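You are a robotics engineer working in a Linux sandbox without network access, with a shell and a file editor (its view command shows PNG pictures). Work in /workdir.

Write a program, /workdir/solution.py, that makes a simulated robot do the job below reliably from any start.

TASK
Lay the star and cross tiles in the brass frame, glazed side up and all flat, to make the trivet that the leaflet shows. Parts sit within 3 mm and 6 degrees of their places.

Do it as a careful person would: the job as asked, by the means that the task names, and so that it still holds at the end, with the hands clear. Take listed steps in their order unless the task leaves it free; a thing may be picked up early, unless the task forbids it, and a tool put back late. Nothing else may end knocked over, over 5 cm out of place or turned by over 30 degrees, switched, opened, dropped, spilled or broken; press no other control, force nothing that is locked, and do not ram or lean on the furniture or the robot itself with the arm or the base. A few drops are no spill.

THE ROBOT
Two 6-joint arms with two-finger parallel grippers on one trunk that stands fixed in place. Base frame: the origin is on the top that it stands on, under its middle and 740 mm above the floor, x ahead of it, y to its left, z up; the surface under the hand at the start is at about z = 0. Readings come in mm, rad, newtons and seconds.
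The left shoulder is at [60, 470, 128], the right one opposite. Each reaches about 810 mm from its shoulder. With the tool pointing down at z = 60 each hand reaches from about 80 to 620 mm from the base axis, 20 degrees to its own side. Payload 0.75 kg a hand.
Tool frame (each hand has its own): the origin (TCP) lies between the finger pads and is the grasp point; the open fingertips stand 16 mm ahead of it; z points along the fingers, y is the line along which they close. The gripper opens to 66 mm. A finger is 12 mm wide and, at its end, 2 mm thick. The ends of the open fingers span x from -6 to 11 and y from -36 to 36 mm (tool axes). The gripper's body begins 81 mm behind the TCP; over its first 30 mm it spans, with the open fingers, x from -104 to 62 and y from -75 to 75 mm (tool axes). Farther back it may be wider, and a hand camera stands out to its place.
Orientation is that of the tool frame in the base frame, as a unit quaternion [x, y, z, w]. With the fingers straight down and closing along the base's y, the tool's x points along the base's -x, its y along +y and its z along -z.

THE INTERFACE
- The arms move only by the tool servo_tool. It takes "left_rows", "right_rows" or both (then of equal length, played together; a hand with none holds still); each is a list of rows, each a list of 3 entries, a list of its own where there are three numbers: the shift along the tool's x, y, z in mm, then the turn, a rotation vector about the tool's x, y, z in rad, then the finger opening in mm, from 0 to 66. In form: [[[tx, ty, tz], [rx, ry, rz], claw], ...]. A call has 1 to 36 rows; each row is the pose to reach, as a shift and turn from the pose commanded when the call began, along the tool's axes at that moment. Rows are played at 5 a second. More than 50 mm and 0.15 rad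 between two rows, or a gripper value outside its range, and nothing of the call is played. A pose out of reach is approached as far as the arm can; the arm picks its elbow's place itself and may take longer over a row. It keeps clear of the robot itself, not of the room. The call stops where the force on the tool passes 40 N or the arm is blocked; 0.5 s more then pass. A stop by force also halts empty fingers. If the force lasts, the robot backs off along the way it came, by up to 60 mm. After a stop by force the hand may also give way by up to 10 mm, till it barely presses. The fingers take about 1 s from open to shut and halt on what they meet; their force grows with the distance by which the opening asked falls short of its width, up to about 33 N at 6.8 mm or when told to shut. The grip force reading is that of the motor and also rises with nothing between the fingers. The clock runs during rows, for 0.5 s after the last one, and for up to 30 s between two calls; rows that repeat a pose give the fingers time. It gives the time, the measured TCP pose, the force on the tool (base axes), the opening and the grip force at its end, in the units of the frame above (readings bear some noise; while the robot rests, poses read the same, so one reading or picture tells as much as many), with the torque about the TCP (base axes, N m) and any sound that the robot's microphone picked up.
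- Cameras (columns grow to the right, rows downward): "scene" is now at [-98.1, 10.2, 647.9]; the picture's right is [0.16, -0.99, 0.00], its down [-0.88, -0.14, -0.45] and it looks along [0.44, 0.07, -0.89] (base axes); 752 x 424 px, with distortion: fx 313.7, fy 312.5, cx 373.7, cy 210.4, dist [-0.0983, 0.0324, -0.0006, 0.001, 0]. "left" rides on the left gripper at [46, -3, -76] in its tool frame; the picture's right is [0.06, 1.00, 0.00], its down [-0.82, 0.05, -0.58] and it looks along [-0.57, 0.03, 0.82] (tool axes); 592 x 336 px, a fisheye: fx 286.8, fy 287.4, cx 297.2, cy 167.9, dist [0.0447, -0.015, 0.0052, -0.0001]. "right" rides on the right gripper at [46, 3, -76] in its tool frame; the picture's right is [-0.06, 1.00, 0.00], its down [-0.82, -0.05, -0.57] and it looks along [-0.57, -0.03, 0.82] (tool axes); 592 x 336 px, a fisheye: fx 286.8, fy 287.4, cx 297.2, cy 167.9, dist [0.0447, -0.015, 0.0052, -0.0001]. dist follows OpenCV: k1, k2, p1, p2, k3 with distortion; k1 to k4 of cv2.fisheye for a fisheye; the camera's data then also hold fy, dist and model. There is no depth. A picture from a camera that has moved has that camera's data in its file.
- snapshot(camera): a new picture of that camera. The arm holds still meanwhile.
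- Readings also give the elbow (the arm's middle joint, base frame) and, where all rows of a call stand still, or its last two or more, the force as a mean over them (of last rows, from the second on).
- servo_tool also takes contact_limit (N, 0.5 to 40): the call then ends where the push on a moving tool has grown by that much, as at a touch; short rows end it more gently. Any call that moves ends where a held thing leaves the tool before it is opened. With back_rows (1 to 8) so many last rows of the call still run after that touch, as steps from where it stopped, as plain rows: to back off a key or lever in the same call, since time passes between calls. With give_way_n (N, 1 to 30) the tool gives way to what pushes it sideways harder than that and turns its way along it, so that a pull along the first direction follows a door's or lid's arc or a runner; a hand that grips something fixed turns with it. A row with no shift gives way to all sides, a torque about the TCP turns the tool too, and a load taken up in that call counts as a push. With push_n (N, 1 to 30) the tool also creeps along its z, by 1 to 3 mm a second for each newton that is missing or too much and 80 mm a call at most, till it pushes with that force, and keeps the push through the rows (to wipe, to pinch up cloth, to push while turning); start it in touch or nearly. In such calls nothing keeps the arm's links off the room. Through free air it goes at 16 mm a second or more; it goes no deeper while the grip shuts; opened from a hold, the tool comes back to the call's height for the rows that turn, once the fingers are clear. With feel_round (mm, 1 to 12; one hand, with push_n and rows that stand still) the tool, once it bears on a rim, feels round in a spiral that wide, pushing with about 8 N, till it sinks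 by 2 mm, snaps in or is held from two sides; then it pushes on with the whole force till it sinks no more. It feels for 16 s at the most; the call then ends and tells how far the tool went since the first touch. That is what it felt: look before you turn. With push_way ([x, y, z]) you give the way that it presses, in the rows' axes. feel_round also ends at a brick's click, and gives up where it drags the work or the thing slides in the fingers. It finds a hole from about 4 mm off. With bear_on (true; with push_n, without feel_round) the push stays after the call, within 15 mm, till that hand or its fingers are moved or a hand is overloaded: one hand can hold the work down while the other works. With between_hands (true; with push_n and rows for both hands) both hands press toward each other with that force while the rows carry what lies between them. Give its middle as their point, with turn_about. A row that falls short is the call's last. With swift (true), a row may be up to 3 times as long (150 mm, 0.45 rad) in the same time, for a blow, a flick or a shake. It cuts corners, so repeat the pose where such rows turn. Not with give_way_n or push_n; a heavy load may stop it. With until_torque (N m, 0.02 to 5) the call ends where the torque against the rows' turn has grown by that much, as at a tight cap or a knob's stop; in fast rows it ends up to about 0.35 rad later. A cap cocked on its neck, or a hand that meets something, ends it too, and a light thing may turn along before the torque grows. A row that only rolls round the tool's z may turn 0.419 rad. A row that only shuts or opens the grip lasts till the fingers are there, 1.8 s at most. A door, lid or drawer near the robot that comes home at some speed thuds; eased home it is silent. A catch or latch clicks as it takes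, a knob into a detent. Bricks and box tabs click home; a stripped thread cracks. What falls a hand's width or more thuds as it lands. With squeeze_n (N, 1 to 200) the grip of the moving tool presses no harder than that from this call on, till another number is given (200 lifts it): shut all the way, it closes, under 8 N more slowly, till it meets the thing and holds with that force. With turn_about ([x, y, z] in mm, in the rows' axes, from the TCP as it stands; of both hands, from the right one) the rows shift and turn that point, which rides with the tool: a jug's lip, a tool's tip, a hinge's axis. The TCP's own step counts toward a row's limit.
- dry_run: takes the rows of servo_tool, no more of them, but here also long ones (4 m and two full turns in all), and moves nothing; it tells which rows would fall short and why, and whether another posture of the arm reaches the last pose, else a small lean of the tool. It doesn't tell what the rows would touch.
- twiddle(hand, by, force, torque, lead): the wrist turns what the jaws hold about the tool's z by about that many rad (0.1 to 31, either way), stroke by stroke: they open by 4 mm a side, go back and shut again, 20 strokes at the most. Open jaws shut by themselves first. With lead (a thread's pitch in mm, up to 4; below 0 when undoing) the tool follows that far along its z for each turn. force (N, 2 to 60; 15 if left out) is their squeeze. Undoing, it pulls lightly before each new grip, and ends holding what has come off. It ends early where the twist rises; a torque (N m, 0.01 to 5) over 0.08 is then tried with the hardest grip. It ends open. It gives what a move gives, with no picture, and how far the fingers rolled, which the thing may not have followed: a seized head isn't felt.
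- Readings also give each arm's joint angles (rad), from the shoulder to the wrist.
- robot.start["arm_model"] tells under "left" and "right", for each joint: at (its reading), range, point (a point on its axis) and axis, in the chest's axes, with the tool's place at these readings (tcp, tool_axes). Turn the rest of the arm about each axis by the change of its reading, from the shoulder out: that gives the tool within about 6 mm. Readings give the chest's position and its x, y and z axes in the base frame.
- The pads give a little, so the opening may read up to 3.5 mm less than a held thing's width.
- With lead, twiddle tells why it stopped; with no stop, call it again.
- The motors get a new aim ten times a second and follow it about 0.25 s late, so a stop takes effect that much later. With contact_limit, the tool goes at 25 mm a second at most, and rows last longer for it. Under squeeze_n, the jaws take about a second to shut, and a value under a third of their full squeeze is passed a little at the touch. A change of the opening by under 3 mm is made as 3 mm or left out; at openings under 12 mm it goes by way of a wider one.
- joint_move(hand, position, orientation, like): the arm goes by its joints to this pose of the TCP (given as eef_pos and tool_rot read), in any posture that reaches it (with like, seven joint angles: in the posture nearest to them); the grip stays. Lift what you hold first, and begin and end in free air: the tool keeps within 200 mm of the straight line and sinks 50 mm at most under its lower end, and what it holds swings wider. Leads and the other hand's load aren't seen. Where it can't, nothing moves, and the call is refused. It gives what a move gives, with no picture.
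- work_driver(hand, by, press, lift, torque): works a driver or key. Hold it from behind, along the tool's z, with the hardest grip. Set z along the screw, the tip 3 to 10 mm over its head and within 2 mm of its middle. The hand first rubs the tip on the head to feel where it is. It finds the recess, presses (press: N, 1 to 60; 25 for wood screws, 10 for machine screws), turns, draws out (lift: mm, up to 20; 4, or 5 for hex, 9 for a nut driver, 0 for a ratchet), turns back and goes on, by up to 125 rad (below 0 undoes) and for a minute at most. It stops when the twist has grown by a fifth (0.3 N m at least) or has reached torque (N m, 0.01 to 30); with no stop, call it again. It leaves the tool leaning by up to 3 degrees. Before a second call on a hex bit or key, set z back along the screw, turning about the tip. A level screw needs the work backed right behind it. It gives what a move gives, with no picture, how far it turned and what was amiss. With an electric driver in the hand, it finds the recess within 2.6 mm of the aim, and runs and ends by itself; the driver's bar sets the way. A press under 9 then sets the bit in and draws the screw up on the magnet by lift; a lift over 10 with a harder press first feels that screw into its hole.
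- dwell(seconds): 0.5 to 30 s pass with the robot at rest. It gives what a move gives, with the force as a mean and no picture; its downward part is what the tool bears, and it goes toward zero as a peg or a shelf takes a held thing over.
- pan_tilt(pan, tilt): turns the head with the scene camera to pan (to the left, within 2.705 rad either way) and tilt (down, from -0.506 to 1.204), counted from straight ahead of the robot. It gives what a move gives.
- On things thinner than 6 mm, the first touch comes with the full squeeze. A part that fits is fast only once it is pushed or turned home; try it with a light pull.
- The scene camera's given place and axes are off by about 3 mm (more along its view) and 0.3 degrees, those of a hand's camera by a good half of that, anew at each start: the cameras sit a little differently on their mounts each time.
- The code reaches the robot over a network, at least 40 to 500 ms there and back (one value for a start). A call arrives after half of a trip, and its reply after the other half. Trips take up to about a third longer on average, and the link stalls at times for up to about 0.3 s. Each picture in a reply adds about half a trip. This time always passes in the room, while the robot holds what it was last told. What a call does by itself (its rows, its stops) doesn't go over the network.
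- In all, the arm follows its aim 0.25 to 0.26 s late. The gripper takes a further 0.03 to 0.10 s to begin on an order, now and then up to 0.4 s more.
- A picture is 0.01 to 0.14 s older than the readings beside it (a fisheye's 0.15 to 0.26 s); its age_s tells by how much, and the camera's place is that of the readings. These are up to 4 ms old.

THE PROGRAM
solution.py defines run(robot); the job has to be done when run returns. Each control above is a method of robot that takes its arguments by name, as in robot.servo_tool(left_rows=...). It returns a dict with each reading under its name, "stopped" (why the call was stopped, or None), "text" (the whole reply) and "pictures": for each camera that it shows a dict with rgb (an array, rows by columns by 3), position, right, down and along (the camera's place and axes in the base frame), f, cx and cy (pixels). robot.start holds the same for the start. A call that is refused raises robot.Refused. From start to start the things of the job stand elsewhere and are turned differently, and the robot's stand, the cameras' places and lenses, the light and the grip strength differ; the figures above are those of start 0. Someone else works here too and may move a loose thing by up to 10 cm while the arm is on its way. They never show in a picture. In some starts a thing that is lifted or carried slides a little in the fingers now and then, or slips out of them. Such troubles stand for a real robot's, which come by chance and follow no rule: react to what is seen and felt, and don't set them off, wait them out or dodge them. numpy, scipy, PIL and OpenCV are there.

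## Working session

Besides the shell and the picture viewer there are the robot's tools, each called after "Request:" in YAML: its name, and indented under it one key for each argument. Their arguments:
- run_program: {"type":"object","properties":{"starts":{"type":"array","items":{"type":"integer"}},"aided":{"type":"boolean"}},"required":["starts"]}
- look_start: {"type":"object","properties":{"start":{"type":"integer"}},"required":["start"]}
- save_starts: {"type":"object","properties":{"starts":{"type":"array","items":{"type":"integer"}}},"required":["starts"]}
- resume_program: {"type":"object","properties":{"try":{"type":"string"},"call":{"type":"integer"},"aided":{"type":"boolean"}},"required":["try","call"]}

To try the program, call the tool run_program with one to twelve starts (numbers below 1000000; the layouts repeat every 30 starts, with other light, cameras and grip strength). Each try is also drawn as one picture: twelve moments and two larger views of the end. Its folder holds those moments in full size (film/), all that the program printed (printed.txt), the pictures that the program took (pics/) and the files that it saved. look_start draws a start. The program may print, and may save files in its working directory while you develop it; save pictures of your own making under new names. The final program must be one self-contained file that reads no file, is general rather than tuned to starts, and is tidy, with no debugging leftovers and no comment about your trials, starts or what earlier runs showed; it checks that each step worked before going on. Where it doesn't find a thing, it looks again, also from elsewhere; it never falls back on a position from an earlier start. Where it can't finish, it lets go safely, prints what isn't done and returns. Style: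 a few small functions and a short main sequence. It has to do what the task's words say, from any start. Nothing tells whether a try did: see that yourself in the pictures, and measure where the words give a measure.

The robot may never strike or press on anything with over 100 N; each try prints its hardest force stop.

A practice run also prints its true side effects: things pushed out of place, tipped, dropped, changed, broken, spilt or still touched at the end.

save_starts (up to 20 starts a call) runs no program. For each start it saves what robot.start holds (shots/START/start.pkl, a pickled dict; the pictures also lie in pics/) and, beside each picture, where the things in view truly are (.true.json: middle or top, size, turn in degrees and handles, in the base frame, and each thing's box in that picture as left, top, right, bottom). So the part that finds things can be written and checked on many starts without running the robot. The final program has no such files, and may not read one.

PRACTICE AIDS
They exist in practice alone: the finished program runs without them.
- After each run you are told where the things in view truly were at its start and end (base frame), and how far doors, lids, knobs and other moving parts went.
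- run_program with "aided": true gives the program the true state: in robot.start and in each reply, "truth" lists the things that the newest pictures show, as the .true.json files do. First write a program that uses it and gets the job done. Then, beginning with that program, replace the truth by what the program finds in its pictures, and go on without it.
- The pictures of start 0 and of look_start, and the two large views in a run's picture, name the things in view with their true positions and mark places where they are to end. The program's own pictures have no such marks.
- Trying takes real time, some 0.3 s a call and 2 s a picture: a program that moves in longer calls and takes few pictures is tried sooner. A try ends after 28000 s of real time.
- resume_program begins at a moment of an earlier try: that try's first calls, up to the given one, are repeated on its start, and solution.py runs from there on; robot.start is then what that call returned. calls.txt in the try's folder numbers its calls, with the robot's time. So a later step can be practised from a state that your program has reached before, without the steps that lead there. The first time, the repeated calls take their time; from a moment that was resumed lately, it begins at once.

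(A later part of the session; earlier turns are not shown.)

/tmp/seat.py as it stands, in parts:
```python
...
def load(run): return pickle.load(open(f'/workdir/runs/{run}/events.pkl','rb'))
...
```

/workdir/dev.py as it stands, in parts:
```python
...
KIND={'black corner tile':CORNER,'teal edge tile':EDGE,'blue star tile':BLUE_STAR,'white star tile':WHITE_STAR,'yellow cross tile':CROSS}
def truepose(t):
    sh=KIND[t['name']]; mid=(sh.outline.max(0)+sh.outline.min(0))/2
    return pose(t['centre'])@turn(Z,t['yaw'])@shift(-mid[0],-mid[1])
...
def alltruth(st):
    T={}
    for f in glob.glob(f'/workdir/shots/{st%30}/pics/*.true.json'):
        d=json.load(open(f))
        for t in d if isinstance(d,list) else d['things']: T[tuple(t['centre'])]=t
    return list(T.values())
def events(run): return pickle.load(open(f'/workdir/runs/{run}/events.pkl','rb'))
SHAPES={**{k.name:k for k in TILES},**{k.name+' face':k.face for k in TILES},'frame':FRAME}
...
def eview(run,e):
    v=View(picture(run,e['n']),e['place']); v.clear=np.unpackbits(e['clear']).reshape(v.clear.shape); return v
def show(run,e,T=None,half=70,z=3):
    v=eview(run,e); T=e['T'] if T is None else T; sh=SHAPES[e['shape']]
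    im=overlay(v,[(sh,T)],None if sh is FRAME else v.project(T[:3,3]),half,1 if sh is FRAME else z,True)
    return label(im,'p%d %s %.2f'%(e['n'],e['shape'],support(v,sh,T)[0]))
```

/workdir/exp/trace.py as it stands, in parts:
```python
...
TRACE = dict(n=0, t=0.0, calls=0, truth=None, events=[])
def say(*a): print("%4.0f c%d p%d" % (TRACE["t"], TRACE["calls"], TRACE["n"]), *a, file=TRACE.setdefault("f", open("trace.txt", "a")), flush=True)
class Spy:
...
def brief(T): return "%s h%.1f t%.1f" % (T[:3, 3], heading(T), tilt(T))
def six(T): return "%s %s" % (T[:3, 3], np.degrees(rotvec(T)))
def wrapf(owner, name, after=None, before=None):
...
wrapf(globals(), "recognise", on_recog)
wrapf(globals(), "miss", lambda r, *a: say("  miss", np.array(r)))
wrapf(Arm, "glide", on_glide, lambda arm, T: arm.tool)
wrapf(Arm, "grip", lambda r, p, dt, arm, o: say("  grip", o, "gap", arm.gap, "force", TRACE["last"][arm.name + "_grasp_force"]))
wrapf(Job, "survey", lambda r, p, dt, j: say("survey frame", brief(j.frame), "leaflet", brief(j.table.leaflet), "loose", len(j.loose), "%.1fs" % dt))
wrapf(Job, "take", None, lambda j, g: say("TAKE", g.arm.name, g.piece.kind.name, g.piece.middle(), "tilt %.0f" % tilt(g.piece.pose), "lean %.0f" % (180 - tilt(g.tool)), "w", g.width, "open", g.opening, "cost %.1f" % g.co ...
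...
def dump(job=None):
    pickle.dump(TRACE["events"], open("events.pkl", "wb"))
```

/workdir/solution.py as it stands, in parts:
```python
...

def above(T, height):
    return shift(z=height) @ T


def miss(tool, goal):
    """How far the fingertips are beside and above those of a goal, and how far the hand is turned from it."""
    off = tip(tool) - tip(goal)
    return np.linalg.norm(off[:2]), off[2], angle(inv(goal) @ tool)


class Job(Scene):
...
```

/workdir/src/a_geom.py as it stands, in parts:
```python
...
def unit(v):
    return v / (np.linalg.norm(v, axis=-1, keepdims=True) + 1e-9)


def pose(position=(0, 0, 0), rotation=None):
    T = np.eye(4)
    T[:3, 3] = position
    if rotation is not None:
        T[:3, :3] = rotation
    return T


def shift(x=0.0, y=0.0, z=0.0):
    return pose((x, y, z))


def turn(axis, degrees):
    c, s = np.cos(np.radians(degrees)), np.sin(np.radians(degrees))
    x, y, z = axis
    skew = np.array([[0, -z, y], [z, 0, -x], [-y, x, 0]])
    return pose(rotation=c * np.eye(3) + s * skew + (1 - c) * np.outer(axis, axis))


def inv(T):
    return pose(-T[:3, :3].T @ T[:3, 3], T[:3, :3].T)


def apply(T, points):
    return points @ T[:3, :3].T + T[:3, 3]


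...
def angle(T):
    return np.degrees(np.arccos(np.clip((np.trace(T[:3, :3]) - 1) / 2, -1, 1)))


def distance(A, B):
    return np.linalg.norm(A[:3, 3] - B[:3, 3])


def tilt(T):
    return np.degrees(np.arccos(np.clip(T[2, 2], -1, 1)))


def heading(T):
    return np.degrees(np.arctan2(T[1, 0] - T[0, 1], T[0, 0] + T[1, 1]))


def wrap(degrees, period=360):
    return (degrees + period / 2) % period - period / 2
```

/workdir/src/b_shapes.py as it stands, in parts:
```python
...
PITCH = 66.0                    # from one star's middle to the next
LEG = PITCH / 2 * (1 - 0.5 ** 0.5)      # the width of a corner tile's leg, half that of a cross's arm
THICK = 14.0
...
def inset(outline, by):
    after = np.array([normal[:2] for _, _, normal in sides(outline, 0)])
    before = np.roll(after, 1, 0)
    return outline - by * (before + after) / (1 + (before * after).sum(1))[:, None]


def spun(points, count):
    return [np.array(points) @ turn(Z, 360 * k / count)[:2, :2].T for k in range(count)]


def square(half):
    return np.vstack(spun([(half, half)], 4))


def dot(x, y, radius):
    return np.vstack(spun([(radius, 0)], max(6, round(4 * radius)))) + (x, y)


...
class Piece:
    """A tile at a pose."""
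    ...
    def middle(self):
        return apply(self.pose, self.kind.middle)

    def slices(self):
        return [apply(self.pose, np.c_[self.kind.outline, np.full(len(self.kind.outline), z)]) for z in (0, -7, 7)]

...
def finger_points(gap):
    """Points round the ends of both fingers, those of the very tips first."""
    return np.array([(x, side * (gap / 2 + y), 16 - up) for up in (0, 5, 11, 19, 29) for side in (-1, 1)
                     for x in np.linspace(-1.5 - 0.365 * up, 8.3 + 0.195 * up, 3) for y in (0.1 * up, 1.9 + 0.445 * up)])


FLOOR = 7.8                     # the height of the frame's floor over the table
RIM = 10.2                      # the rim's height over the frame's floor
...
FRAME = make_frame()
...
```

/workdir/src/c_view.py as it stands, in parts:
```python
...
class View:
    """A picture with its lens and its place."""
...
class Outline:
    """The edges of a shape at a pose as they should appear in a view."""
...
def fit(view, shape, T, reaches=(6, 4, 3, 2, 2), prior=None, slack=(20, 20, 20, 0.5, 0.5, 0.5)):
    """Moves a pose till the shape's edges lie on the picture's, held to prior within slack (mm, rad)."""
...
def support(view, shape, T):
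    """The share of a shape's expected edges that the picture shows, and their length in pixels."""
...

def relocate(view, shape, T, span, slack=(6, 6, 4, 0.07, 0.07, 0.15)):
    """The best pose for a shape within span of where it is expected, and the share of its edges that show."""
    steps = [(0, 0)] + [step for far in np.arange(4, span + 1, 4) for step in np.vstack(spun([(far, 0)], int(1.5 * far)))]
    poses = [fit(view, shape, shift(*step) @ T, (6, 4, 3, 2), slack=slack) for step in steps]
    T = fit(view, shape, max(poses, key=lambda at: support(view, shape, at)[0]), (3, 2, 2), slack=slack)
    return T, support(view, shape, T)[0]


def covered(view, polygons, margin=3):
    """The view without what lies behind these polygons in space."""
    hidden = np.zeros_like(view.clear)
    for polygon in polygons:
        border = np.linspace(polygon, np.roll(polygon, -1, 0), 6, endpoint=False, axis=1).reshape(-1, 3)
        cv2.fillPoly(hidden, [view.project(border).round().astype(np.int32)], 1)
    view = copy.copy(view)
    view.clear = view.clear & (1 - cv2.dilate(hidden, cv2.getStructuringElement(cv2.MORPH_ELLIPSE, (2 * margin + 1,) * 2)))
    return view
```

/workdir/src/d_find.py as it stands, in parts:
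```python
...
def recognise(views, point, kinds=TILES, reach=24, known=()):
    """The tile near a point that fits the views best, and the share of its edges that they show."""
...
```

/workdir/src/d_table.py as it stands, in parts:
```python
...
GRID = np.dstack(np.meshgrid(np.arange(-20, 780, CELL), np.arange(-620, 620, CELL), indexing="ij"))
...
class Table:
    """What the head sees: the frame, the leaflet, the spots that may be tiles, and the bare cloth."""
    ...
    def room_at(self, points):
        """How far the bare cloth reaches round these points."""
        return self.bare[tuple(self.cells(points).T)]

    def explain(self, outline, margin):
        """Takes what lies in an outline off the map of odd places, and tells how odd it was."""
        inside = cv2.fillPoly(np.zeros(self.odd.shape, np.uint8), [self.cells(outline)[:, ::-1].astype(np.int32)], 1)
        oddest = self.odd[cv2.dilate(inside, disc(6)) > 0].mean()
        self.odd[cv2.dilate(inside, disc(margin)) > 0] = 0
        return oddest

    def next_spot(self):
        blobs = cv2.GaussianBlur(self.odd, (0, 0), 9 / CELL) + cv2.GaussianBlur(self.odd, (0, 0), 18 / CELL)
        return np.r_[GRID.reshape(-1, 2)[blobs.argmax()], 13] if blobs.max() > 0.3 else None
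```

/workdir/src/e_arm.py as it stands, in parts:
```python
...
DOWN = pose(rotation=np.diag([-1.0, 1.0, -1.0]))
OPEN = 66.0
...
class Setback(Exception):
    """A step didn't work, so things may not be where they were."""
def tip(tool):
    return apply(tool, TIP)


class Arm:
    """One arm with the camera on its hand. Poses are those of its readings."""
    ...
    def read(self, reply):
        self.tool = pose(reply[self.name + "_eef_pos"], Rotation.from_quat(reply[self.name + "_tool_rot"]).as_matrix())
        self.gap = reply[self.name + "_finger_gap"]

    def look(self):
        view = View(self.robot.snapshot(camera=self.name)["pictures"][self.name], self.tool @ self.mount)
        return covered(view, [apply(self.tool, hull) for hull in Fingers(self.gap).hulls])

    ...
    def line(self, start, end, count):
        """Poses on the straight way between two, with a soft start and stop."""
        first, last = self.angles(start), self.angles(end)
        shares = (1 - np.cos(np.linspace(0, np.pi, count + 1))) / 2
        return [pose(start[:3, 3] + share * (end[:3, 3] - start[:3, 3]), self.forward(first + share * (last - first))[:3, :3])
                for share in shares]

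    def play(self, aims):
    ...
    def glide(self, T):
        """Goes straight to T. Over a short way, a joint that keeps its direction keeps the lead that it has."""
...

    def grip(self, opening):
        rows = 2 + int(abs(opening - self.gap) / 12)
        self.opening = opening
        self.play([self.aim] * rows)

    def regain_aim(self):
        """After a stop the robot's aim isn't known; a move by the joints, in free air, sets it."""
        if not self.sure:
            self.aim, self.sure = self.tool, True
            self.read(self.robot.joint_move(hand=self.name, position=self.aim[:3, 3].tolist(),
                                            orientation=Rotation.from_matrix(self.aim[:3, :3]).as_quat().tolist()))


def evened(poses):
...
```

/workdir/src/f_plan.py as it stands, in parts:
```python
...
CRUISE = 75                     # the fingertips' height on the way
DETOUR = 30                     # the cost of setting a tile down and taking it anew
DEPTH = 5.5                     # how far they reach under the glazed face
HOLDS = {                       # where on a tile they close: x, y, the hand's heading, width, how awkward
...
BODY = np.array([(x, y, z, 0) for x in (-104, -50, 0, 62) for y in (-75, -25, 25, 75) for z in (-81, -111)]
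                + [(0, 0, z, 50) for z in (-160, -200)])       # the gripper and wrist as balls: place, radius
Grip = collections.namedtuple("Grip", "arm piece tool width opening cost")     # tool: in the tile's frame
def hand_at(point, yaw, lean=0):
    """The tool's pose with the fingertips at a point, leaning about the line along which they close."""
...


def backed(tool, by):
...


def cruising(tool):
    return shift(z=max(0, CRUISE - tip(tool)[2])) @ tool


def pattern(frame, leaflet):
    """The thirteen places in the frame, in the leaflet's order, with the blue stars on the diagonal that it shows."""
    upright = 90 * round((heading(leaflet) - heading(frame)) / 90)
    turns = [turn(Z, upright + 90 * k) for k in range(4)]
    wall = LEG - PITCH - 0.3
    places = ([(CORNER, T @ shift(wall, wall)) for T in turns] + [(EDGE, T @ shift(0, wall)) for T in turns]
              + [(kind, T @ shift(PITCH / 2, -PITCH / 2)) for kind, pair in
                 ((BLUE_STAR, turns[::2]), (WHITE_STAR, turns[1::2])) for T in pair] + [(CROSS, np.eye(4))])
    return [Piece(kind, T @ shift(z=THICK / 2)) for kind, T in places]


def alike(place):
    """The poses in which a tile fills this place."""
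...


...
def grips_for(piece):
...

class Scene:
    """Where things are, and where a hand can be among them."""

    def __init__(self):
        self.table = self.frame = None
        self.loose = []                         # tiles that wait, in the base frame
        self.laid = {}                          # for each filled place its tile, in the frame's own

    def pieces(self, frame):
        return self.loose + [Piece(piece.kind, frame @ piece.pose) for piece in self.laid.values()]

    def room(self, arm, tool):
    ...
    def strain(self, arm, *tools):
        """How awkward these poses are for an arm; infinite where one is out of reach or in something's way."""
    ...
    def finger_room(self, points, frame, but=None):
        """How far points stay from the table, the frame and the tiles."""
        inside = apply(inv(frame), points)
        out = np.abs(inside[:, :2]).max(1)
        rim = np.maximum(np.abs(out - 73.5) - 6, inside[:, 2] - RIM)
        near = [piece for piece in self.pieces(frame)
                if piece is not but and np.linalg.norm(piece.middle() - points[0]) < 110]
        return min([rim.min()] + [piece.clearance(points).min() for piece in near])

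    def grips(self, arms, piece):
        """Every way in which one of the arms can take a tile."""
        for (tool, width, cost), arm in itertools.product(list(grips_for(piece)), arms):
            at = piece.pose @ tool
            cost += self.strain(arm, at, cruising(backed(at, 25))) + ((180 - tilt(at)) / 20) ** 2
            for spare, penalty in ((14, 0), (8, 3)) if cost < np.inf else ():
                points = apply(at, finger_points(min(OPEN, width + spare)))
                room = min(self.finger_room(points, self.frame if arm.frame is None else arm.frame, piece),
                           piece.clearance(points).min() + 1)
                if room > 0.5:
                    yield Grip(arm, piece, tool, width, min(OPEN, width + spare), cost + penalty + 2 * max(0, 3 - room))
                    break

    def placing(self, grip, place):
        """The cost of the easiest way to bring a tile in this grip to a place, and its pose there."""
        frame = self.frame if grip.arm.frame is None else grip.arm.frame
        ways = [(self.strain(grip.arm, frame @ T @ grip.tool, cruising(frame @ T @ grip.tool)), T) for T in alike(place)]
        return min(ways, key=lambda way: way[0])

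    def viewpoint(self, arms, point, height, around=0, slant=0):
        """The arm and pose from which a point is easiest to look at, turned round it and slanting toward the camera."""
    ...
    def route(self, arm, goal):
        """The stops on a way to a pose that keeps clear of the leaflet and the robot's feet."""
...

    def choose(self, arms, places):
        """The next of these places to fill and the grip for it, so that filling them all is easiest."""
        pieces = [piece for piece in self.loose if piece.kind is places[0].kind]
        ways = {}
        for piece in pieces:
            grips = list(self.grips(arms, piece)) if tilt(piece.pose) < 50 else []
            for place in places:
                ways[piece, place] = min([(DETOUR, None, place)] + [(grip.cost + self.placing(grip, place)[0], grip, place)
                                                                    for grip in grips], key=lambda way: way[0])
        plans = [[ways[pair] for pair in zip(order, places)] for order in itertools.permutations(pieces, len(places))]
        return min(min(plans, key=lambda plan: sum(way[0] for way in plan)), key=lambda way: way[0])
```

View /workdir/v/a.png

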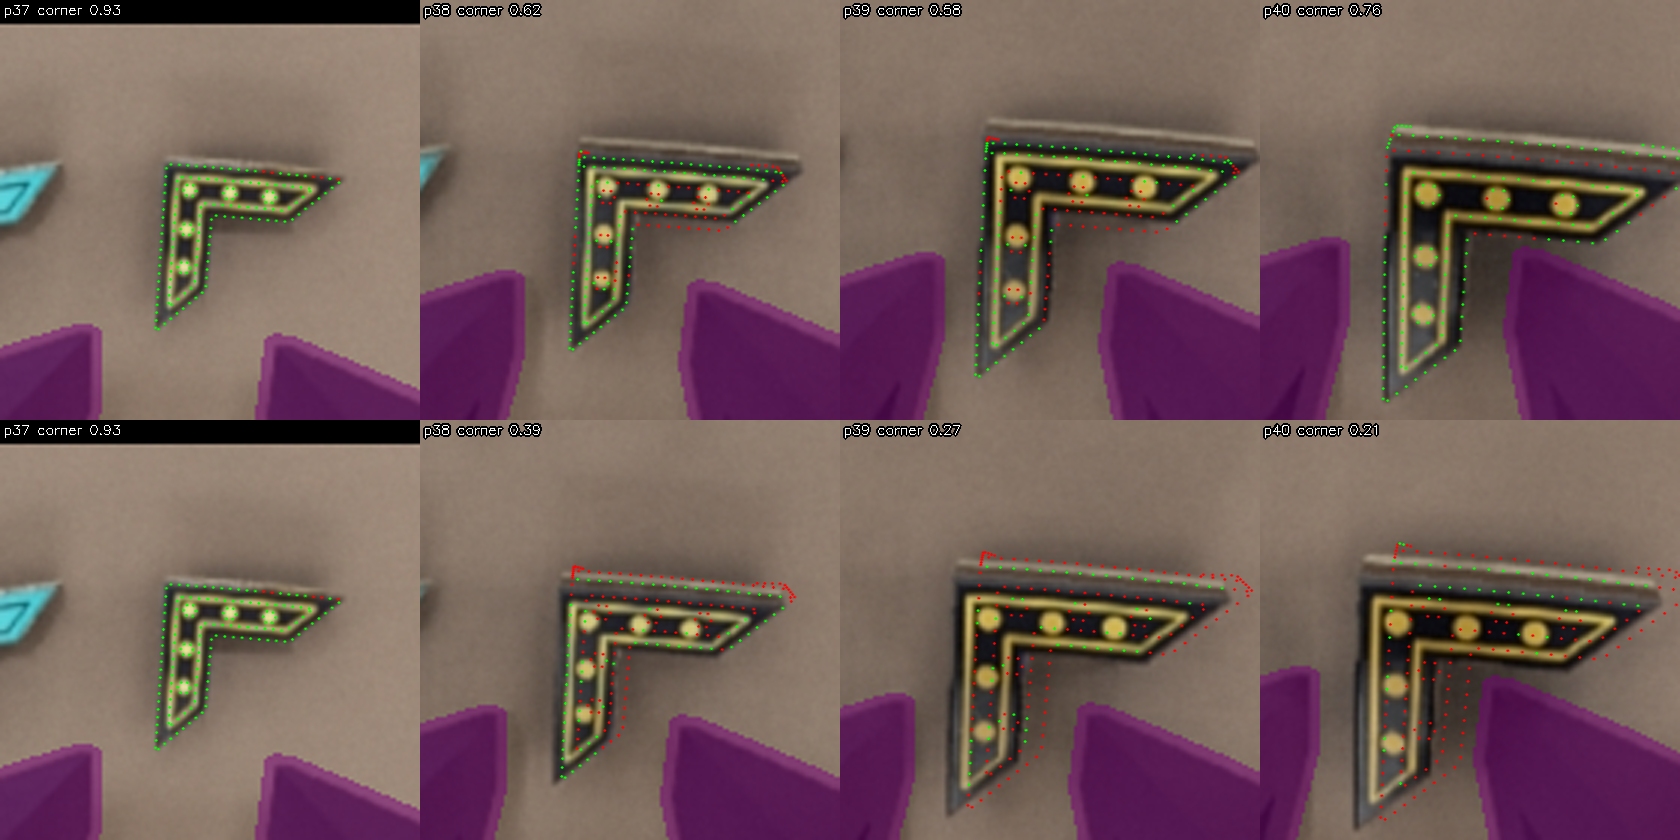

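```bash
cd /workdir && export OMP_NUM_THREADS=1; python3 - <<'E'
s=open('src/c_view.py').read()
a=s.index('def relocate'); b=s.index('def covered')
s=s[:a]+'''def relocate(view, shape, T, span, slack=(4, 4, 3, 0.07, 0.07, 0.1)):
    """The best pose for a shape within span of where it is expected, and the share of its edges that show."""
    def merit(at):
        share, length = support(view, shape, at)
        return (share - 0.3) * np.sqrt(length)

    steps = [(0, 0)] + [step for far in (1.5, 3, 5, 7.5, 10, 12.5) if far < span + 1
                        for step in np.vstack(spun([(far, 0)], round(4 + 2 * far)))]
    poses = [fit(view, shape, shift(*step) @ T, (4, 3, 2), slack=slack) for step in steps]
    T = max((fit(view, shape, at, (5, 3, 2, 2), slack=slack) for at in sorted(poses, key=merit)[-5:]), key=merit)
    return T, support(view, shape, T)[0]


'''+s[b:]
open('src/c_view.py','w').write(s)
E
cat > /tmp/a.py <<'E'
exec(open('/workdir/dev.py').read())
for run in ('011_start0','011_start4'):
  E=[e for e in events(run) if e['kind']=='reloc']
  t=time.time()
  for e in E:
    v=eview(run,e); T,s=relocate(v,SHAPES[e['shape']],e['T0'],4)
    if distance(T,e['T'])>1 or s<.6: print(e['n'],e['shape'],'old %.2f new %.2f'%(e['share'],s),T[:3,3]-e['T'][:3,3],T[:3,3]-e['T0'][:3,3])
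  print(len(E),(time.time()-t)/len(E))
class R: pass
r=R(); r.start=pickle.load(open('/workdir/shots/0/start.pkl','rb')); A={h:Arm(r,h) for h in('left','right')}
G=[e for run in ('011_start0','011_start4') for e in events(run) if e['kind']=='glide']
rows=[]
for e in G:
    d=tip(e['T'])-tip(e['start']); a=A[e['arm']]
    rad=unit((tip(e['T'])-a.shoulder)*(1,1,0)); tan=np.cross(Z,rad); er=tip(e['tool'])-tip(e['T'])
    rows.append([d[2],d@rad,d@tan,er@rad,er@tan,er[2],np.linalg.norm(d[:2])])
R_=np.array(rows)
for name,m in (('down 30+',(R_[:,0]<-25)&(R_[:,6]<20)),('down 12-25',(R_[:,0]<-12)&(R_[:,0]>-25)&(R_[:,6]<8)),('down <12',(R_[:,0]<-1)&(R_[:,0]>-12)&(R_[:,6]<8)),('up 14',(R_[:,0]>8)&(R_[:,0]<20)&(R_[:,6]<8))):
    print(name,m.sum(),'mean',R_[m,3:6].mean(0),'sd',R_[m,3:6].std(0))
m=(R_[:,0]<-1)&(R_[:,0]>-25)&(R_[:,6]<8)
S=R_[m]; S=S[np.argsort(S[:,2])]
print('tan wanted/achieved',' '.join('%.1f/%.1f'%(x[2],x[2]+x[4]) for x in S))
E
python3 /tmp/a.py
```

```text
29 corner old 0.67 new 0.70 [ 0.24 -0.02  1.25] [ 0.98 -0.23  2.34]
38 corner old 0.62 new 0.85 [-0.44 -4.54  8.29] [1.56 0.66 0.91]
39 corner old 0.58 new 0.77 [-0.55 -4.41  7.72] [ 0.88 -4.62  9.12]
56 frame old 0.55 new 0.55 [ 0. -0.  0.] [ 0.71 -0.34  0.41]
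57 frame old 0.52 new 0.52 [-0.  0. -0.] [ 0.5  -0.31  0.04]
58 corner face old 0.59 new 0.59 [0.01 0.06 0.12] [-0.38 -1.09 -0.63]
67 frame old 0.58 new 0.58 [ 0.04 -0.01 -0.01] [ 0.58 -0.11 -0.21]
219 0.1555644268314588
15 frame old 0.59 new 0.42 [ -9.33  -8.3  -12.23] [ 1.95 -0.03 -7.85]
21 frame old 0.72 new 0.44 [-0.98  7.07  3.49] [ 1.11 -2.07 -2.3 ]
28 frame old 0.80 new 0.47 [-2.42 17.54 -0.87] [ 4.53  3.86 -1.68]
33 corner old 0.63 new 0.84 [-1.11 -0.47  4.09] [0.83 2.15 0.06]
48 0.1288787325223287
down 30+ 24 mean [0.37 0.01 0.64] sd [1.08 0.64 1.05]
down 12-25 54 mean [ 0.01 -0.05 -0.01] sd [0.66 0.64 0.7 ]
down <12 21 mean [ 0.14 -0.18  0.34] sd [1.11 0.76 1.35]
up 14 14 mean [-0.01  0.02  0.38] sd [0.65 0.47 1.03]
tan wanted/achieved -4.9/-5.7 -2.7/-2.6 -1.8/-2.1 -1.2/-0.8 -1.1/-0.4 -1.1/-1.9 -1.1/-2.1 -0.8/-0.5 -0.8/-0.6 -0.7/-2.2 -0.7/-0.2 -0.7/-2.1 -0.7/-1.4 -0.7/-0.7 -0.6/0.3 -0.6/-0.7 -0.6/-0.0 -0.5/0.5 -0.5/-0.2 -0.5/-0.2 -0.4/0.2 -0.4/0.2 -0.4/-0.4 -0.4/-0.6 -0.4/-0.5 -0.3/-1.0 -0.3/-0.5 -0.3/0.5 -0.2/-0.4 -0.2/-1.3 -0.2/2.0 -0.2/-0.1 -0.1/-1.0 -0.1/-0.3 -0.1/0.2 -0.1/-0.4 -0.0/-0.3 0.0/-0.2 0.0/0.6 0.1/0.4 0.1/0.3 0.1/0.1 0.1/-0.2 0.1/0.4 0.2/0.1 0.3/-0.3 0.3/0.4 0.3/0.4 0.3/0.6 0.3/0.2 0.4/0.2 0.5/0.3 0.5/0.9 0.5/1.7 0.5/1.3 0.5/0.2 0.6/1.4 0.6/0.6 0.6/-0.5 0.7/-0.4 0.9/0.7 1.0/0.9 1.0/1.0 1.1/1.0 1.1/0.5 1.2/1.2 1.2/1.2 1.2/1.3 1.2/-0.3 1.4/0.8 1.4/2.4 1.7/-0.0 1.8/1.2 1.9/0.9 5.7/5.1
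```

```bash
cd /workdir && python3 - <<'E'
s=open('src/c_view.py').read()
s=s.replace("(1.5, 3, 5, 7.5, 10, 12.5) if far < span + 1","(1.5, 3, 5, 7.5, 10, 13, 16, 20, 24) if far <= span")
open('src/c_view.py','w').write(s)
s=open('src/b_shapes.py').read()
s=s.replace("FLOOR = 7.8  ","FLOOR = 9.0  ")
open('src/b_shapes.py','w').write(s)
s=open('src/a_geom.py').read()
s=s.replace('''def wrap(''','''def above(T, height):
    return shift(z=height) @ T


def levelling(T):
    """The least turn that makes a pose's z axis upright."""
    return turn(unit(np.cross(T[:3, 2], Z)), tilt(T))


def wrap(''')
open('src/a_geom.py','w').write(s)
s=open('src/e_arm.py').read()
s=s.replace('''        self.gap = reply[self.name + "_finger_gap"]
''','''        self.gap, self.joints = reply[self.name + "_finger_gap"], list(reply[self.name + "_joint angles"])
''')
s=s.replace('''            self.aim, self.sure = self.tool, True
            self.read(self.robot.joint_move(hand=self.name, position=self.aim[:3, 3].tolist(),
                                            orientation=Rotation.from_matrix(self.aim[:3, :3]).as_quat().tolist()))
''','''            self.aim, self.sure = self.tool, True
            quaternion = Rotation.from_matrix(self.aim[:3, :3]).as_quat().tolist()
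            self.read(self.robot.joint_move(hand=self.name, position=self.aim[:3, 3].tolist(), orientation=quaternion,
                                            like=self.joints))
''')
s=s.replace('''    def grip(self, opening):''','''    def push(self, by):
        """Moves the aim on slowly, whatever holds the hand back."""
        count = 2 + int(np.linalg.norm(by) / 3)
        self.play([pose(by * min(1, (k + 1) / count)) @ self.aim for k in range(count + 1)])

    def grip(self, opening):''')
open('src/e_arm.py','w').write(s)

s=open('src/f_plan.py').read()
s=s.replace("DEPTH = 5.5 ","DEPTH = 5.0 ").replace("wall = LEG - PITCH - 0.3","wall = LEG - PITCH")
s=s.replace("return shift(z=max(0, CRUISE - tip(tool)[2])) @ tool","return above(tool, max(0, CRUISE - tip(tool)[2]))")
s=s.replace('''class Scene:''','''def stance(held):
    """The cost and the hand's pose over level ground that leave a held tile steadiest and nearest to glaze up."""
    ways = []
    for lean in range(-48, 49, 3):
        tool = hand_at((0, 0, 0), 0, lean)
        tool = above(tool, -apply(tool @ held.pose, held.kind.corners)[:, 2].min())
        T = tool @ held.pose
        fits = apply(tool, BODY[BODY[:, 3] == 0, :3])[:, 2].min() > 13 and tip(tool)[2] > 2
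        ways.append((tilt(T) / 3 + T[2, 3] + abs(lean) / 20 + (0 if fits else 100), tool))
    return min(ways, key=first)


def first(way):
    return way[0]


class Scene:''')
s=s.replace("key=lambda way: way[0]","key=first")
s=s.replace('''    def pieces(self, frame):
        return self.loose + [Piece(piece.kind, frame @ piece.pose) for piece in self.laid.values()]
''','''    def frame_for(self, arm):
        return self.frame if arm.frame is None else arm.frame

    def in_frame(self, frame):
        return [Piece(piece.kind, frame @ piece.pose) for piece in self.laid.values()]

    def neighbours(self, place):
        return [other for other in self.laid if other is not place and distance(other.pose, place.pose) < 68]

    def offset(self, place):
        """How a laid tile lies in its place."""
        return min((inv(T) @ self.laid[place].pose for T in alike(place)), key=angle)

    def aim_for(self, place):
        """The shift from a place to where its tile goes in best: toward the walls, or between its neighbours."""
        if place.kind.folds == 1:
            return pose(place.pose[:3, :3] @ ((-1, -1, 0) if place.kind is CORNER else (0, -0.3, 0)))
        offsets = [self.laid[other].pose[:3, 3] - other.pose[:3, 3] for other in self.neighbours(place)] + [0 * Z]
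        return pose((np.max(offsets, 0) + np.min(offsets, 0)) * (0.3, 0.3, 0))
''')
s=s.replace("for piece in self.pieces(frame)\n","for piece in self.loose + self.in_frame(frame)\n")
s=s.replace("self.finger_room(points, self.frame if arm.frame is None else arm.frame, piece),\n                           piece.clearance","self.finger_room(points, self.frame_for(arm), piece), piece.clearance")
s=s.replace("frame = self.frame if grip.arm.frame is None else grip.arm.frame","frame = self.frame_for(grip.arm)")
a=s.index('    def choose(')
s=s[:a]+'''    def choose(self, arms, places):
        """The place to fill next, its tile and the grip, if there is a direct one, so that filling them all is easiest."""
        pieces, ways = [piece for piece in self.loose if piece.kind is places[0].kind], {}
        for piece in pieces:
            grips = list(self.grips(arms, piece))
            for place in places:
                cost, grip = min([(DETOUR, None)] + [(grip.cost + self.placing(grip, place)[0], grip) for grip in grips],
                                 key=first)
                ways[piece, place] = cost, place, piece, grip
        plans = [[ways[pair] for pair in zip(order, places)] for order in itertools.permutations(pieces, len(places))]
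        return min(min(plans, key=lambda plan: sum(map(first, plan))), key=first)[1:]

    def placers(self, arms, piece, place):
        """The few best grips for laying a tile in a place, wherever it is taken from."""
        grips = [Grip(arm, piece, tool, width, OPEN, cost) for tool, width, cost in grips_for(piece) for arm in arms]
        return sorted((grip._replace(cost=grip.cost + self.placing(grip, place)[0]) for grip in grips),
                      key=lambda grip: grip.cost)[:4]

    def free_spot(self, arm, held, near, table, placers=()):
        """The cost and the hand's pose for setting a tile down on bare cloth, where one of the placers can take it."""
        cost, standing = stance(held)
        need = 58 if tilt(standing @ held.pose) > 50 else 36 if held.kind is CORNER else 50
        spots = GRID[::12, ::12].reshape(-1, 2)
        ways = [(np.inf, None)]
        for spot in spots[table.room_at(spots) > need]:
            for yaw in range(0, 360, 30):
                tool = shift(*spot) @ turn(Z, yaw) @ standing
                effort = cost + self.strain(arm, tool, cruising(tool)) + np.linalg.norm(spot - near[:2]) / 150
                if placers and effort < np.inf:
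                    effort += min(grip.cost + self.strain(grip.arm, tool @ held.pose @ grip.tool) for grip in placers)
                ways.append((effort, tool))
        return min(ways, key=first)
'''
open('src/f_plan.py','w').write(s)
E
cat > src/g_job.py <<'E'


# ---------------------------------------------------------------- getting about and looking

def miss(tool, goal):
    """How far the hand is beside a goal (mm, with its turn counted in), and how far above it."""
    off = tip(tool) - tip(goal)
    return max(np.linalg.norm(off[:2]), angle(inv(goal) @ tool) / 2), off[2]


def as_read(goal, tool, ground):
    """A goal that the hand's camera shows, with the way there corrected by the lean that level ground seems to have."""
    way = tip(goal) - tip(tool)
    return pose(apply(levelling(ground), way) - way) @ goal if tilt(ground) < 8 else goal


class Eyes(Scene):
    """Brings the cameras where they are needed, and keeps the scene up to date."""

    def __init__(self, robot):
        super().__init__()
        self.robot, self.arms = robot, [Arm(robot, "left"), Arm(robot, "right")]
        self.places = []
        self.hints, self.blanks = [], []        # spots where a tile should be, and odd ones that had none
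        self.unchecked = []                     # filled places that want a look

    def move(self, arm, tool):
        if tip(arm.tool)[2] < CRUISE - 15:
            arm.glide(cruising(backed(arm.tool, 15)))
        arm.regain_aim()
        for stop in self.route(arm, tool) if self.table else [tool]:
            arm.glide(stop)

    def park(self, arms):
        for arm in arms:
            if distance(arm.tool, arm.home) > 30:
                self.move(arm, arm.home)

    def travel(self, arm, tool):
        """Brings a hand to a pose over the work, with the other one out of the way."""
        self.park(other for other in self.arms if other is not arm)
        self.move(arm, tool)

    def overview(self, pan=0.0):
        self.robot.pan_tilt(pan=pan, tilt=1.0)
        return Table(View(self.robot.snapshot(camera="scene")["pictures"]["scene"]))

    def survey(self):
        """Looks at the table from the head, and forgets the tiles that aren't where they were."""
        self.park(self.arms)
        table = next((table for table in map(self.overview, (0.0, 0.2, -0.2)) if table.frame is not None), None)
        if table is None:
            raise Setback("the frame isn't to be seen")
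        frame = table.frame
        if self.frame is None:
            self.places = pattern(frame, table.leaflet)
        else:
            frame = frame @ turn(Z, 90 * round((heading(self.frame) - heading(frame)) / 90))
            if distance(frame, self.frame) > 5 or angle(inv(frame) @ self.frame) > 3:
                for arm in self.arms:
                    arm.frame = None
        self.table, self.frame = table, frame
        self.loose = [piece for piece in self.loose if table.explain(piece.slices()[0], 14) > 0.15]
        table.explain(apply(frame, np.c_[square(80), np.zeros(4)]), 8)
        for spot in self.blanks:
            table.explain(dot(*spot[:2], 6), 8)

    def identify(self, spot):
        """The tile at a spot that isn't known yet, seen from more sides unless it clearly lies glaze up."""
        views, arms, piece, share = [], self.arms, None, 0
        for around, slant in ((0, 0), (110, 15), (-110, 15)):
            arm, tool = self.viewpoint(arms, spot, 70, around, slant)
            if arm is not None:
                self.travel(arm, tool)
                views, arms = views + [arm.look()], [arm]
                piece, share = recognise(views, spot, known=self.loose + self.in_frame(self.frame_for(arm)))
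                if share > 0.6 and tilt(piece.pose) < 40:
                    break
        return piece if share > 0.52 else None

    def missing(self):
        wanted = collections.Counter(place.kind for place in self.places if place not in self.laid)
        return wanted - collections.Counter(piece.kind for piece in self.loose)

    def find_tiles(self):
        """Looks from near by at one odd spot after another till every tile is known."""
        while self.missing():
            spot = self.hints.pop() if self.hints else self.table.next_spot()
            if spot is None or len(self.blanks) > 9:
                self.blanks = []
                self.hints = [apply(self.frame, (x, y, 12) * np.ones(3)) for x in (-44, 0, 44) for y in (-44, 0, 44)]
                raise Setback("not found: " + ", ".join(kind.name for kind in self.missing().elements()))
            piece = self.identify(spot)
            if piece is not None:
                self.loose.append(piece)
                self.table.explain(piece.slices()[0], 14)
            elif not self.hints:
                self.blanks.append(spot)
                self.survey()
        self.hints = []

    def see_frame(self, arm, view, span):
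        frame = self.frame_for(arm)
        tiles = self.in_frame(frame) + ([Piece(arm.held.kind, arm.tool @ arm.held.pose)] if arm.held else [])
        arm.frame, share = relocate(covered(view, [cut for piece in tiles for cut in piece.slices()]), FRAME, frame,
                                    24 if arm.frame is None else span)
        if share < 0.48:
            arm.frame = None
            raise Setback("the frame isn't where it was")

    def see_piece(self, arm, piece, span):
        T, share = relocate(arm.look(), piece.kind, piece.pose, span)
        if share < 0.45:
            self.loose.remove(piece)
            raise Setback(f"a {piece.kind.name} tile isn't where it was")
        piece.pose = T

    def see_held(self, arm, view):
        held = arm.held
        T, share = relocate(view, held.kind, arm.tool @ held.pose, 3, (2, 2, 2, 0.05, 0.05, 0.05))
        if share < 0.55:
            piece, better = recognise([view], apply(arm.tool, held.middle()), [held.kind], 16)
            if better > share:
                T, share = min(alike(piece), key=lambda at: angle(inv(at) @ T)), better
        if share < 0.4:
            raise Setback(f"the {held.kind.name} tile has slipped")
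        held.pose = inv(arm.tool) @ T

    def see_laid(self, arm, view, place):
        """Measures a laid tile in the frame, and tells whether it is there."""
        piece = self.laid[place]
        T, share = relocate(view, piece.kind.face, arm.frame @ piece.pose, 5)
        T = inv(arm.frame) @ T
        if tilt(T) < 4 and T[2, 3] < THICK / 2 + 2.5:
            eye = apply(inv(arm.frame), view.place[:3, 3])
            way = T[:3, 3] + THICK / 2 * Z - eye
            T = pose(eye + way * (THICK - eye[2]) / way[2] - THICK / 2 * Z) @ turn(Z, heading(T))
        if share > 0.5:
            piece.pose = T
        return share > 0.5

    def inspect(self, arm, span, must=None):
        """Measures the unchecked tiles that the hand's camera sees well; one that must be there is else given up."""
        view = arm.look()
        self.see_frame(arm, view, span)
        for place in list(self.unchecked):
            outline = Outline(view, place.kind.face, arm.frame @ place.pose)
            clear = len(outline.edges) > 0.6 * len(place.kind.face.edges) and \
                distance(view.place, arm.frame @ place.pose) < 190
            if (clear or place is must) and self.see_laid(arm, view, place):
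                self.unchecked.remove(place)
            elif place is must:
                self.unchecked.remove(place)
                self.hints.append(apply(arm.frame, self.laid.pop(place).middle()))

    def look_at_frame(self, arms, point, must=None):
        arm, tool = self.viewpoint(arms, apply(self.frame, point), 60 if must else 110)
        if arm is None:
            raise Setback("the frame is out of reach")
        self.travel(arm, tool)
        self.inspect(arm, 13, must)


# ---------------------------------------------------------------- handling tiles

class Job(Eyes):
    def __init__(self, robot):
        super().__init__(robot)
        self.nudges = collections.Counter()

    def lower(self, arm, sight, leeway):
        """Comes straight down on a goal from a height that is clear, and again from above while the hand is off.

        sight(span) looks, and gives the goal and that height."""
        goal, clear = sight(13)
        for attempt in range(9):
            for height in (clear + 14, clear):
                arm.glide(above(goal, height))
                goal, clear = sight(5)
            beside, over = miss(arm.tool, goal)
            if beside < leeway + attempt / 8:
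                arm.glide(above(arm.tool, -over))
                goal, clear = sight(3)
                beside, over = miss(arm.tool, goal)
                if beside < leeway + 0.4 + attempt / 8 and abs(over) < 1.3 + attempt / 8:
                    return
        raise Setback("the hand doesn't come to rest where it should")

    def take(self, grip):
        arm, piece = grip.arm, grip.piece

        def sight(span):
            self.see_piece(arm, piece, span)
            goal = piece.pose @ grip.tool
            top = apply(piece.pose, piece.kind.corners)[:, 2].max()
            return as_read(goal, arm.tool, piece.pose), top + 6 - tip(goal)[2]

        self.travel(arm, cruising(backed(piece.pose @ grip.tool, 25)))
        arm.grip(grip.opening)
        self.lower(arm, sight, 2)
        self.loose.remove(piece)
        self.hints.append(piece.middle())
        arm.grip(0)
        if not -4 < arm.gap - grip.width < 2.5:
            arm.grip(grip.opening)
            raise Setback(f"the fingers didn't close on the {piece.kind.name} tile as they should")
        arm.held = Piece(piece.kind, inv(arm.tool) @ piece.pose)
        self.hints.pop()
        arm.glide(cruising(arm.tool))
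        self.see_held(arm, arm.look())

    def release_height(self, arm, seated, opening):
        """How far over its seat a tile is when the fingers are as low as they can go with room to open."""
        points = np.vstack([finger_points(gap) for gap in np.linspace(arm.gap, opening, 3)])
        return next(height for height in np.arange(0.5, 99, 0.5)
                    if self.finger_room(apply(above(seated, height), points), arm.frame) > 1)

    def lay(self, grip, place):
        arm, seat = grip.arm, self.aim_for(place) @ self.placing(grip, place)[1]

        def sight(span):
            view = arm.look()
            self.see_held(arm, view)
            self.see_frame(arm, view, span)
            seated = arm.frame @ seat @ inv(arm.held.pose)
            height = self.release_height(arm, seated, grip.opening)
            if height > 11.5:
                raise Setback(f"there is no room to lay the {place.kind.name} tile")
            goal = seated @ pose(height * arm.held.pose[:3, 2])
            return as_read(goal, arm.tool, arm.frame), max(11, THICK + 3 - height)

        self.travel(arm, cruising(arm.frame @ seat @ inv(arm.held.pose)))
        self.unchecked = self.neighbours(place)
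        self.lower(arm, sight, 1.1)
        arm.held, self.laid[place] = None, Piece(place.kind, seat)
        self.unchecked.append(place)
        arm.grip(grip.opening)
        arm.glide(above(arm.tool, 35))
        arm.grip(OPEN)
        self.inspect(arm, 5)

    def set_down(self, arm, tool):
        """Rests the held tile on the table, lets go, and pushes it over if it stands between the fingers."""
        self.travel(arm, cruising(above(tool, 50)))
        self.see_held(arm, arm.look())
        tool = above(tool, -apply(tool @ arm.held.pose, arm.held.kind.corners)[:, 2].min())
        arm.glide(above(tool, 14))
        arm.glide(above(tool, -8))
        arm.play(arm.line(arm.aim, above(arm.tool, -3), 4)[1:])
        piece, upright = Piece(arm.held.kind, arm.tool @ arm.held.pose), abs(arm.held.pose[1, 2]) > 0.7
        arm.held = None
        self.hints.append(piece.middle() * (1, 1, 0) + 10 * Z)
        arm.grip(OPEN if upright else min(OPEN, arm.gap + 16))
        if upright:
            self.topple(arm, piece)
        arm.glide(backed(arm.tool, 25))
        arm.grip(OPEN)

    def topple(self, arm, piece):
        """Pushes a standing tile over onto its back, with a finger that rises as the glazed face does."""
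        T, share = relocate(arm.look(), piece.kind, piece.pose, 5)
        T = T if share > 0.45 else piece.pose
        front, heights = unit(T[:3, 2] * (1, 1, 0)), apply(T, piece.kind.corners)[:, 2]
        inner = inset(piece.kind.outline, 4)
        spot = max(apply(T, np.c_[inner, np.full(len(inner), THICK / 2)]), key=lambda point: point[2])
        spot[2] = min(spot[2], heights.min() + 0.72 * np.ptp(heights))
        start = pose(spot + (4 - OPEN / 2) * front - tip(arm.tool)) @ arm.tool
        arm.glide(start)
        arm.glide(pose(8 * Z - 30 * front) @ start)
        self.hints[-1] -= 15 * front

    def rehandle(self, piece, place=None):
        """Takes a tile to bare cloth, to get it glaze up or into reach; where it is hemmed in, a neighbour instead."""
        self.survey()
        if piece not in self.loose:
            return
        placers = self.placers(self.arms, piece, place) if place else ()
        for other in sorted(self.loose, key=lambda other: distance(other.pose, piece.pose))[:3]:
            grips = sorted(self.grips(self.arms, other), key=lambda grip: grip.cost + stance(in_hand(grip))[0])[:3]
            cost, tool, grip = min([(np.inf, None, None)] + [
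                (*self.free_spot(grip.arm, in_hand(grip), other.middle(), self.table, placers if other is piece else ()), grip)
                for grip in grips], key=first)
            if cost < np.inf:
                self.take(grip)
                return self.set_down(grip.arm, tool)
        raise Setback(f"a {piece.kind.name} tile can't be taken")

    def nudge(self, place):
        """Slides a laid tile home with the shut fingertips resting on its face."""
        piece = self.laid[place]
        spot = np.array([-4.8, -4.8, THICK / 2] if piece.kind is CORNER else [0, 0, THICK / 2])
        arm, tool = self.viewpoint(self.arms, apply(self.frame @ piece.pose, spot), 60)
        if arm is None:
            raise Setback("the frame is out of reach")

        def sight(span):
            view = arm.look()
            self.see_frame(arm, view, span)
            self.see_laid(arm, view, place)
            goal = pose(apply(arm.frame @ piece.pose, spot) + 2 * Z - tip(tool)) @ tool
            return as_read(goal, arm.tool, arm.frame), 11

        self.travel(arm, tool)
        arm.grip(0)
        self.unchecked = self.neighbours(place) + [place]
        self.lower(arm, sight, 2)
        arm.push(-4 * Z)
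        for _ in range(8):
            sight(3)
            way = (place.pose[:3, 3] - piece.pose[:3, 3]) * (1, 1, 0)
            if np.linalg.norm(way) < 1.2 and tilt(piece.pose) < 1:
                break
            arm.push(1.2 * arm.frame[:3, :3] @ unit(way))
        arm.push(12 * Z)
        arm.glide(above(arm.tool, 35))
        arm.grip(OPEN)
        self.inspect(arm, 5)

    def astray(self):
        """The filled places whose tiles don't lie flat and well within the tolerance."""
        return [place for place in self.laid
                if np.linalg.norm(self.offset(place)[:3, 3]) > 2.4 or angle(self.offset(place)) > 3.9]

    def mend(self, place):
        self.nudges[place] += 1
        if self.nudges[place] > 3:
            raise Setback(f"a {place.kind.name} tile doesn't sit well")
        self.nudge(place)

    def lay_next(self):
        empty = [place for place in self.places if place not in self.laid]
        place, piece, grip = self.choose(self.arms, [place for place in empty if place.kind is empty[0].kind])
        if grip is None:
            self.rehandle(piece, place)
        elif grip.arm.frame is None:
            self.look_at_frame([grip.arm], 0 * Z)
        else:
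            self.take(grip)
            self.lay(grip, place)

    def step(self):
        """Does what is most pressing, and tells whether there was anything."""
        askew = [piece for piece in self.loose if tilt(piece.pose) > 50]
        if self.unchecked:
            self.look_at_frame(sorted(self.arms, key=lambda arm: arm.tool[2, 3])[:1] + self.arms,
                               self.laid[self.unchecked[0]].middle(), self.unchecked[0])
        elif self.missing():
            self.find_tiles()
        elif self.astray():
            self.mend(self.astray()[0])
        elif askew:
            self.rehandle(askew[0])
        elif len(self.laid) < len(self.places):
            self.lay_next()
        else:
            return False
        return True

    def free_hands(self):
        """Sets down what a hand still holds, or notes where it was lost."""
        for arm in self.arms:
            if arm.held:
                arm.grip(0)
                if arm.gap < 4:
                    self.hints.append(tip(arm.tool) * (1, 1, 0) + 13 * Z)
                    arm.held, self.unchecked = None, list(self.laid)
                else:
                    self.move(arm, cruising(arm.tool))
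                    tool = self.free_spot(arm, arm.held, tip(arm.tool), self.overview())[1]
                    if tool is None:
                        raise Setback("there is no room to set a tile down")
                    self.set_down(arm, tool)
            self.move(arm, cruising(arm.tool))
            arm.grip(OPEN)

    def undone(self):
        left = [f"a {place.kind.name} tile isn't laid" for place in self.places if place not in self.laid]
        left += [f"a {place.kind.name} tile doesn't sit well" for place in self.astray()]
        left += [f"a {place.kind.name} tile isn't checked" for place in self.unchecked]
        return left if self.places else ["the frame wasn't found"]


def run(robot):
    job = Job(robot)
    for _ in range(12):
        try:
            job.free_hands()
            job.survey()
            while job.step():
                pass
            break
        except (Setback, robot.Refused) as setback:
            print("Starting over from a new look:", setback)
    try:
        job.free_hands()
        job.park(job.arms)
    except (Setback, robot.Refused) as setback:
        print("The hands may not be clear:", setback)
    print("Not done: " + "; ".join(job.undone()) if job.undone() else "The trivet is laid.")
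E
python3 - <<'E'
s=open('/workdir/src/f_plan.py').read()
s=s.replace('''def stance(held):''','''def in_hand(grip):
    return Piece(grip.piece.kind, inv(grip.tool))


def stance(held):''')
open('/workdir/src/f_plan.py','w').write(s)
s=open('/workdir/exp/trace.py').read()
a=s.index('wrapf(Job, "survey"'); 
s=s[:a]+'''wrapf(Eyes, "survey", lambda r, p, dt, j: say("SURVEY frame", brief(j.frame), "leaflet", brief(j.table.leaflet), "loose", len(j.loose), "%.1fs" % dt))
wrapf(Job, "take", None, lambda j, g: say("TAKE", g.arm.name, g.piece.kind.name, g.piece.middle(), "tilt %.0f" % tilt(g.piece.pose), "lean %.0f" % (180 - tilt(g.tool)), "w", g.width, "open", g.opening, "cost %.1f" % g.cost))
wrapf(Job, "lay", None, lambda j, g, p: say("LAY", j.places.index(p), "held off", six(g.tool @ g.arm.held.pose)))
wrapf(Job, "set_down", None, lambda j, arm, T: say("SET DOWN", tip(T), "lean %.0f" % (180 - tilt(T)), "tile tilt %.0f" % tilt(T @ arm.held.pose)))
wrapf(Job, "topple", None, lambda *a: say("TOPPLE"))
wrapf(Job, "nudge", None, lambda j, p: say("NUDGE", j.places.index(p), six(j.offset(p))))
wrapf(Job, "release_height", lambda r, *a: TRACE.update(release=r))
wrapf(Job, "free_spot", lambda r, p, dt, *a: say("  free spot %.1f %.1fs" % (r[0], dt)))
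wrapf(Eyes, "see_laid", lambda r, p, dt, j, arm, view, place: say("  seat", j.places.index(place), r, six(j.offset(place))))
wrapf(Arm, "push", lambda r, p, dt, arm, by: say("  push", by, "moved", tip(arm.tool) - p, "F", np.array(TRACE["last"][arm.name + "_ft_force"])), lambda arm, by: tip(arm.tool))
wrapf(Job, "undone", lambda r, p, dt, j: say("FINAL", " ".join("%.1f" % np.linalg.norm(j.offset(q)[:3, 3]) for q in j.places if q in j.laid)))
_init = Setback.__init__
Setback.__init__ = lambda self, text: (say("SETBACK", text), Exception.__init__(self, text))[1]
_run = run
def run(robot):
    try:
        _run(Spy(robot))
    except Exception:
        say(traceback.format_exc()); raise
    finally:
        pickle.dump(TRACE["events"], open("events.pkl", "wb"))
'''
s=s.replace('say("  miss", np.array(r))','say("  miss", np.array(r), "release", TRACE.get("release"))')
open('/workdir/exp/trace.py','w').write(s)
E
python3 build.py exp/trace.py
cat > /tmp/t8.py <<'E'
exec(open('/workdir/dev.py').read())
class R: pass
for st in (1,3,22,26):
    D=pickle.load(open(f'/workdir/runs/007_start{st}/log.pkl','rb'))
    pic=[e for e in D['log'] if e['kind']=='snap' and e['hand']=='scene'][0]['r']['pictures']['scene']
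    r=R(); r.start=pickle.load(open(f'/workdir/shots/{st}/start.pkl','rb'))
    j=Job(r); j.table=Table(View(pic)); j.frame=j.table.frame; j.places=pattern(j.frame,j.table.leaflet)
    truth=[x for x in alltruth(st) if x['name'] in KIND]
    j.loose=[Piece(KIND[x['name']],truepose(x)) for x in truth]
    for kind,T in ((CORNER,turn(X,90)),(EDGE,turn(X,90)),(EDGE,turn(X,90)@turn(Z,135)),(CORNER,turn(X,180)),(EDGE,turn(X,180)),(CROSS,turn(X,180)),(BLUE_STAR,turn(X,180)),(CORNER,np.eye(4))):
        T=shift(300,-250)@turn(Z,20)@T; T=above(T,-apply(T,kind.corners)[:,2].min()); p=Piece(kind,T); j.loose=[p]
        t=time.time()
        G=sorted(j.grips(j.arms,p),key=lambda g:g.cost+stance(in_hand(g))[0])
        if not G: print(kind.name,'none'); continue
        g=G[0]; pl=j.placers(j.arms,p,j.places[2]) if tilt(T)<1 else ()
        c,tool=j.free_spot(g.arm,in_hand(g),p.middle(),j.table,pl)
        print(st,kind.name,round(tilt(T)),len(G),'lean',round(180-tilt(T@g.tool)),'cost %.1f'%c,tool is not None and (tip(tool),round(180-tilt(tool)),round(tilt(tool@inv(g.tool)))),'%.1fs'%(time.time()-t))
    if st==3: break
E
export OMP_NUM_THREADS=1 OPENBLAS_NUM_THREADS=1; python3 /tmp/t8.py
```

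```text
1421 lines
1 corner 90 6 lean 0 cost 40.4 (array([ 124.  , -284.  ,   14.17]), 0, 90) 1.0s
1 edge 90 6 lean 0 cost 40.4 (array([ 124.  , -284.  ,   13.17]), 0, 90) 1.0s
1 edge 90 6 lean 0 cost 47.2 (array([ 124., -284.,   13.]), 0, 90) 1.0s
1 corner 180 2 lean 33 cost 51.3 (array([ 124.  , -284.  ,   16.85]), 42, 105) 0.9s
1 edge 180 2 lean 33 cost 51.3 (array([ 124.  , -284.  ,   16.85]), 42, 105) 0.8s
1 cross 180 6 lean 33 cost 63.9 (array([ 124.  , -284.  ,   21.13]), 45, 102) 0.8s
1 blue star 180 12 lean 33 cost 69.9 (array([ 124.  , -284.  ,   27.94]), 48, 99) 0.9s
1 corner 0 27 lean 0 cost 11.6 (array([124., -68.,   9.]), 0, 0) 2.4s
3 corner 90 6 lean 0 cost 40.4 (array([ 124.  , -260.  ,   14.17]), 0, 90) 1.6s
3 edge 90 6 lean 0 cost 40.4 (array([ 124.  , -260.  ,   13.17]), 0, 90) 1.7s
3 edge 90 6 lean 0 cost 47.2 (array([ 124., -260.,   13.]), 0, 90) 1.7s
3 corner 180 2 lean 33 cost 51.3 (array([ 124.  , -260.  ,   16.85]), 42, 105) 1.4s
3 edge 180 3 lean 33 cost 51.3 (array([ 124.  , -260.  ,   16.85]), 42, 105) 1.4s
3 cross 180 6 lean 33 cost 63.9 (array([ 124.  , -260.  ,   21.13]), 45, 102) 1.4s
3 blue star 180 12 lean 33 cost 69.9 (array([ 124.  , -260.  ,   27.94]), 48, 99) 1.5s
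3 corner 0 27 lean 0 cost 9.9 (array([148.,   4.,   9.]), 0, 0) 3.7s
```

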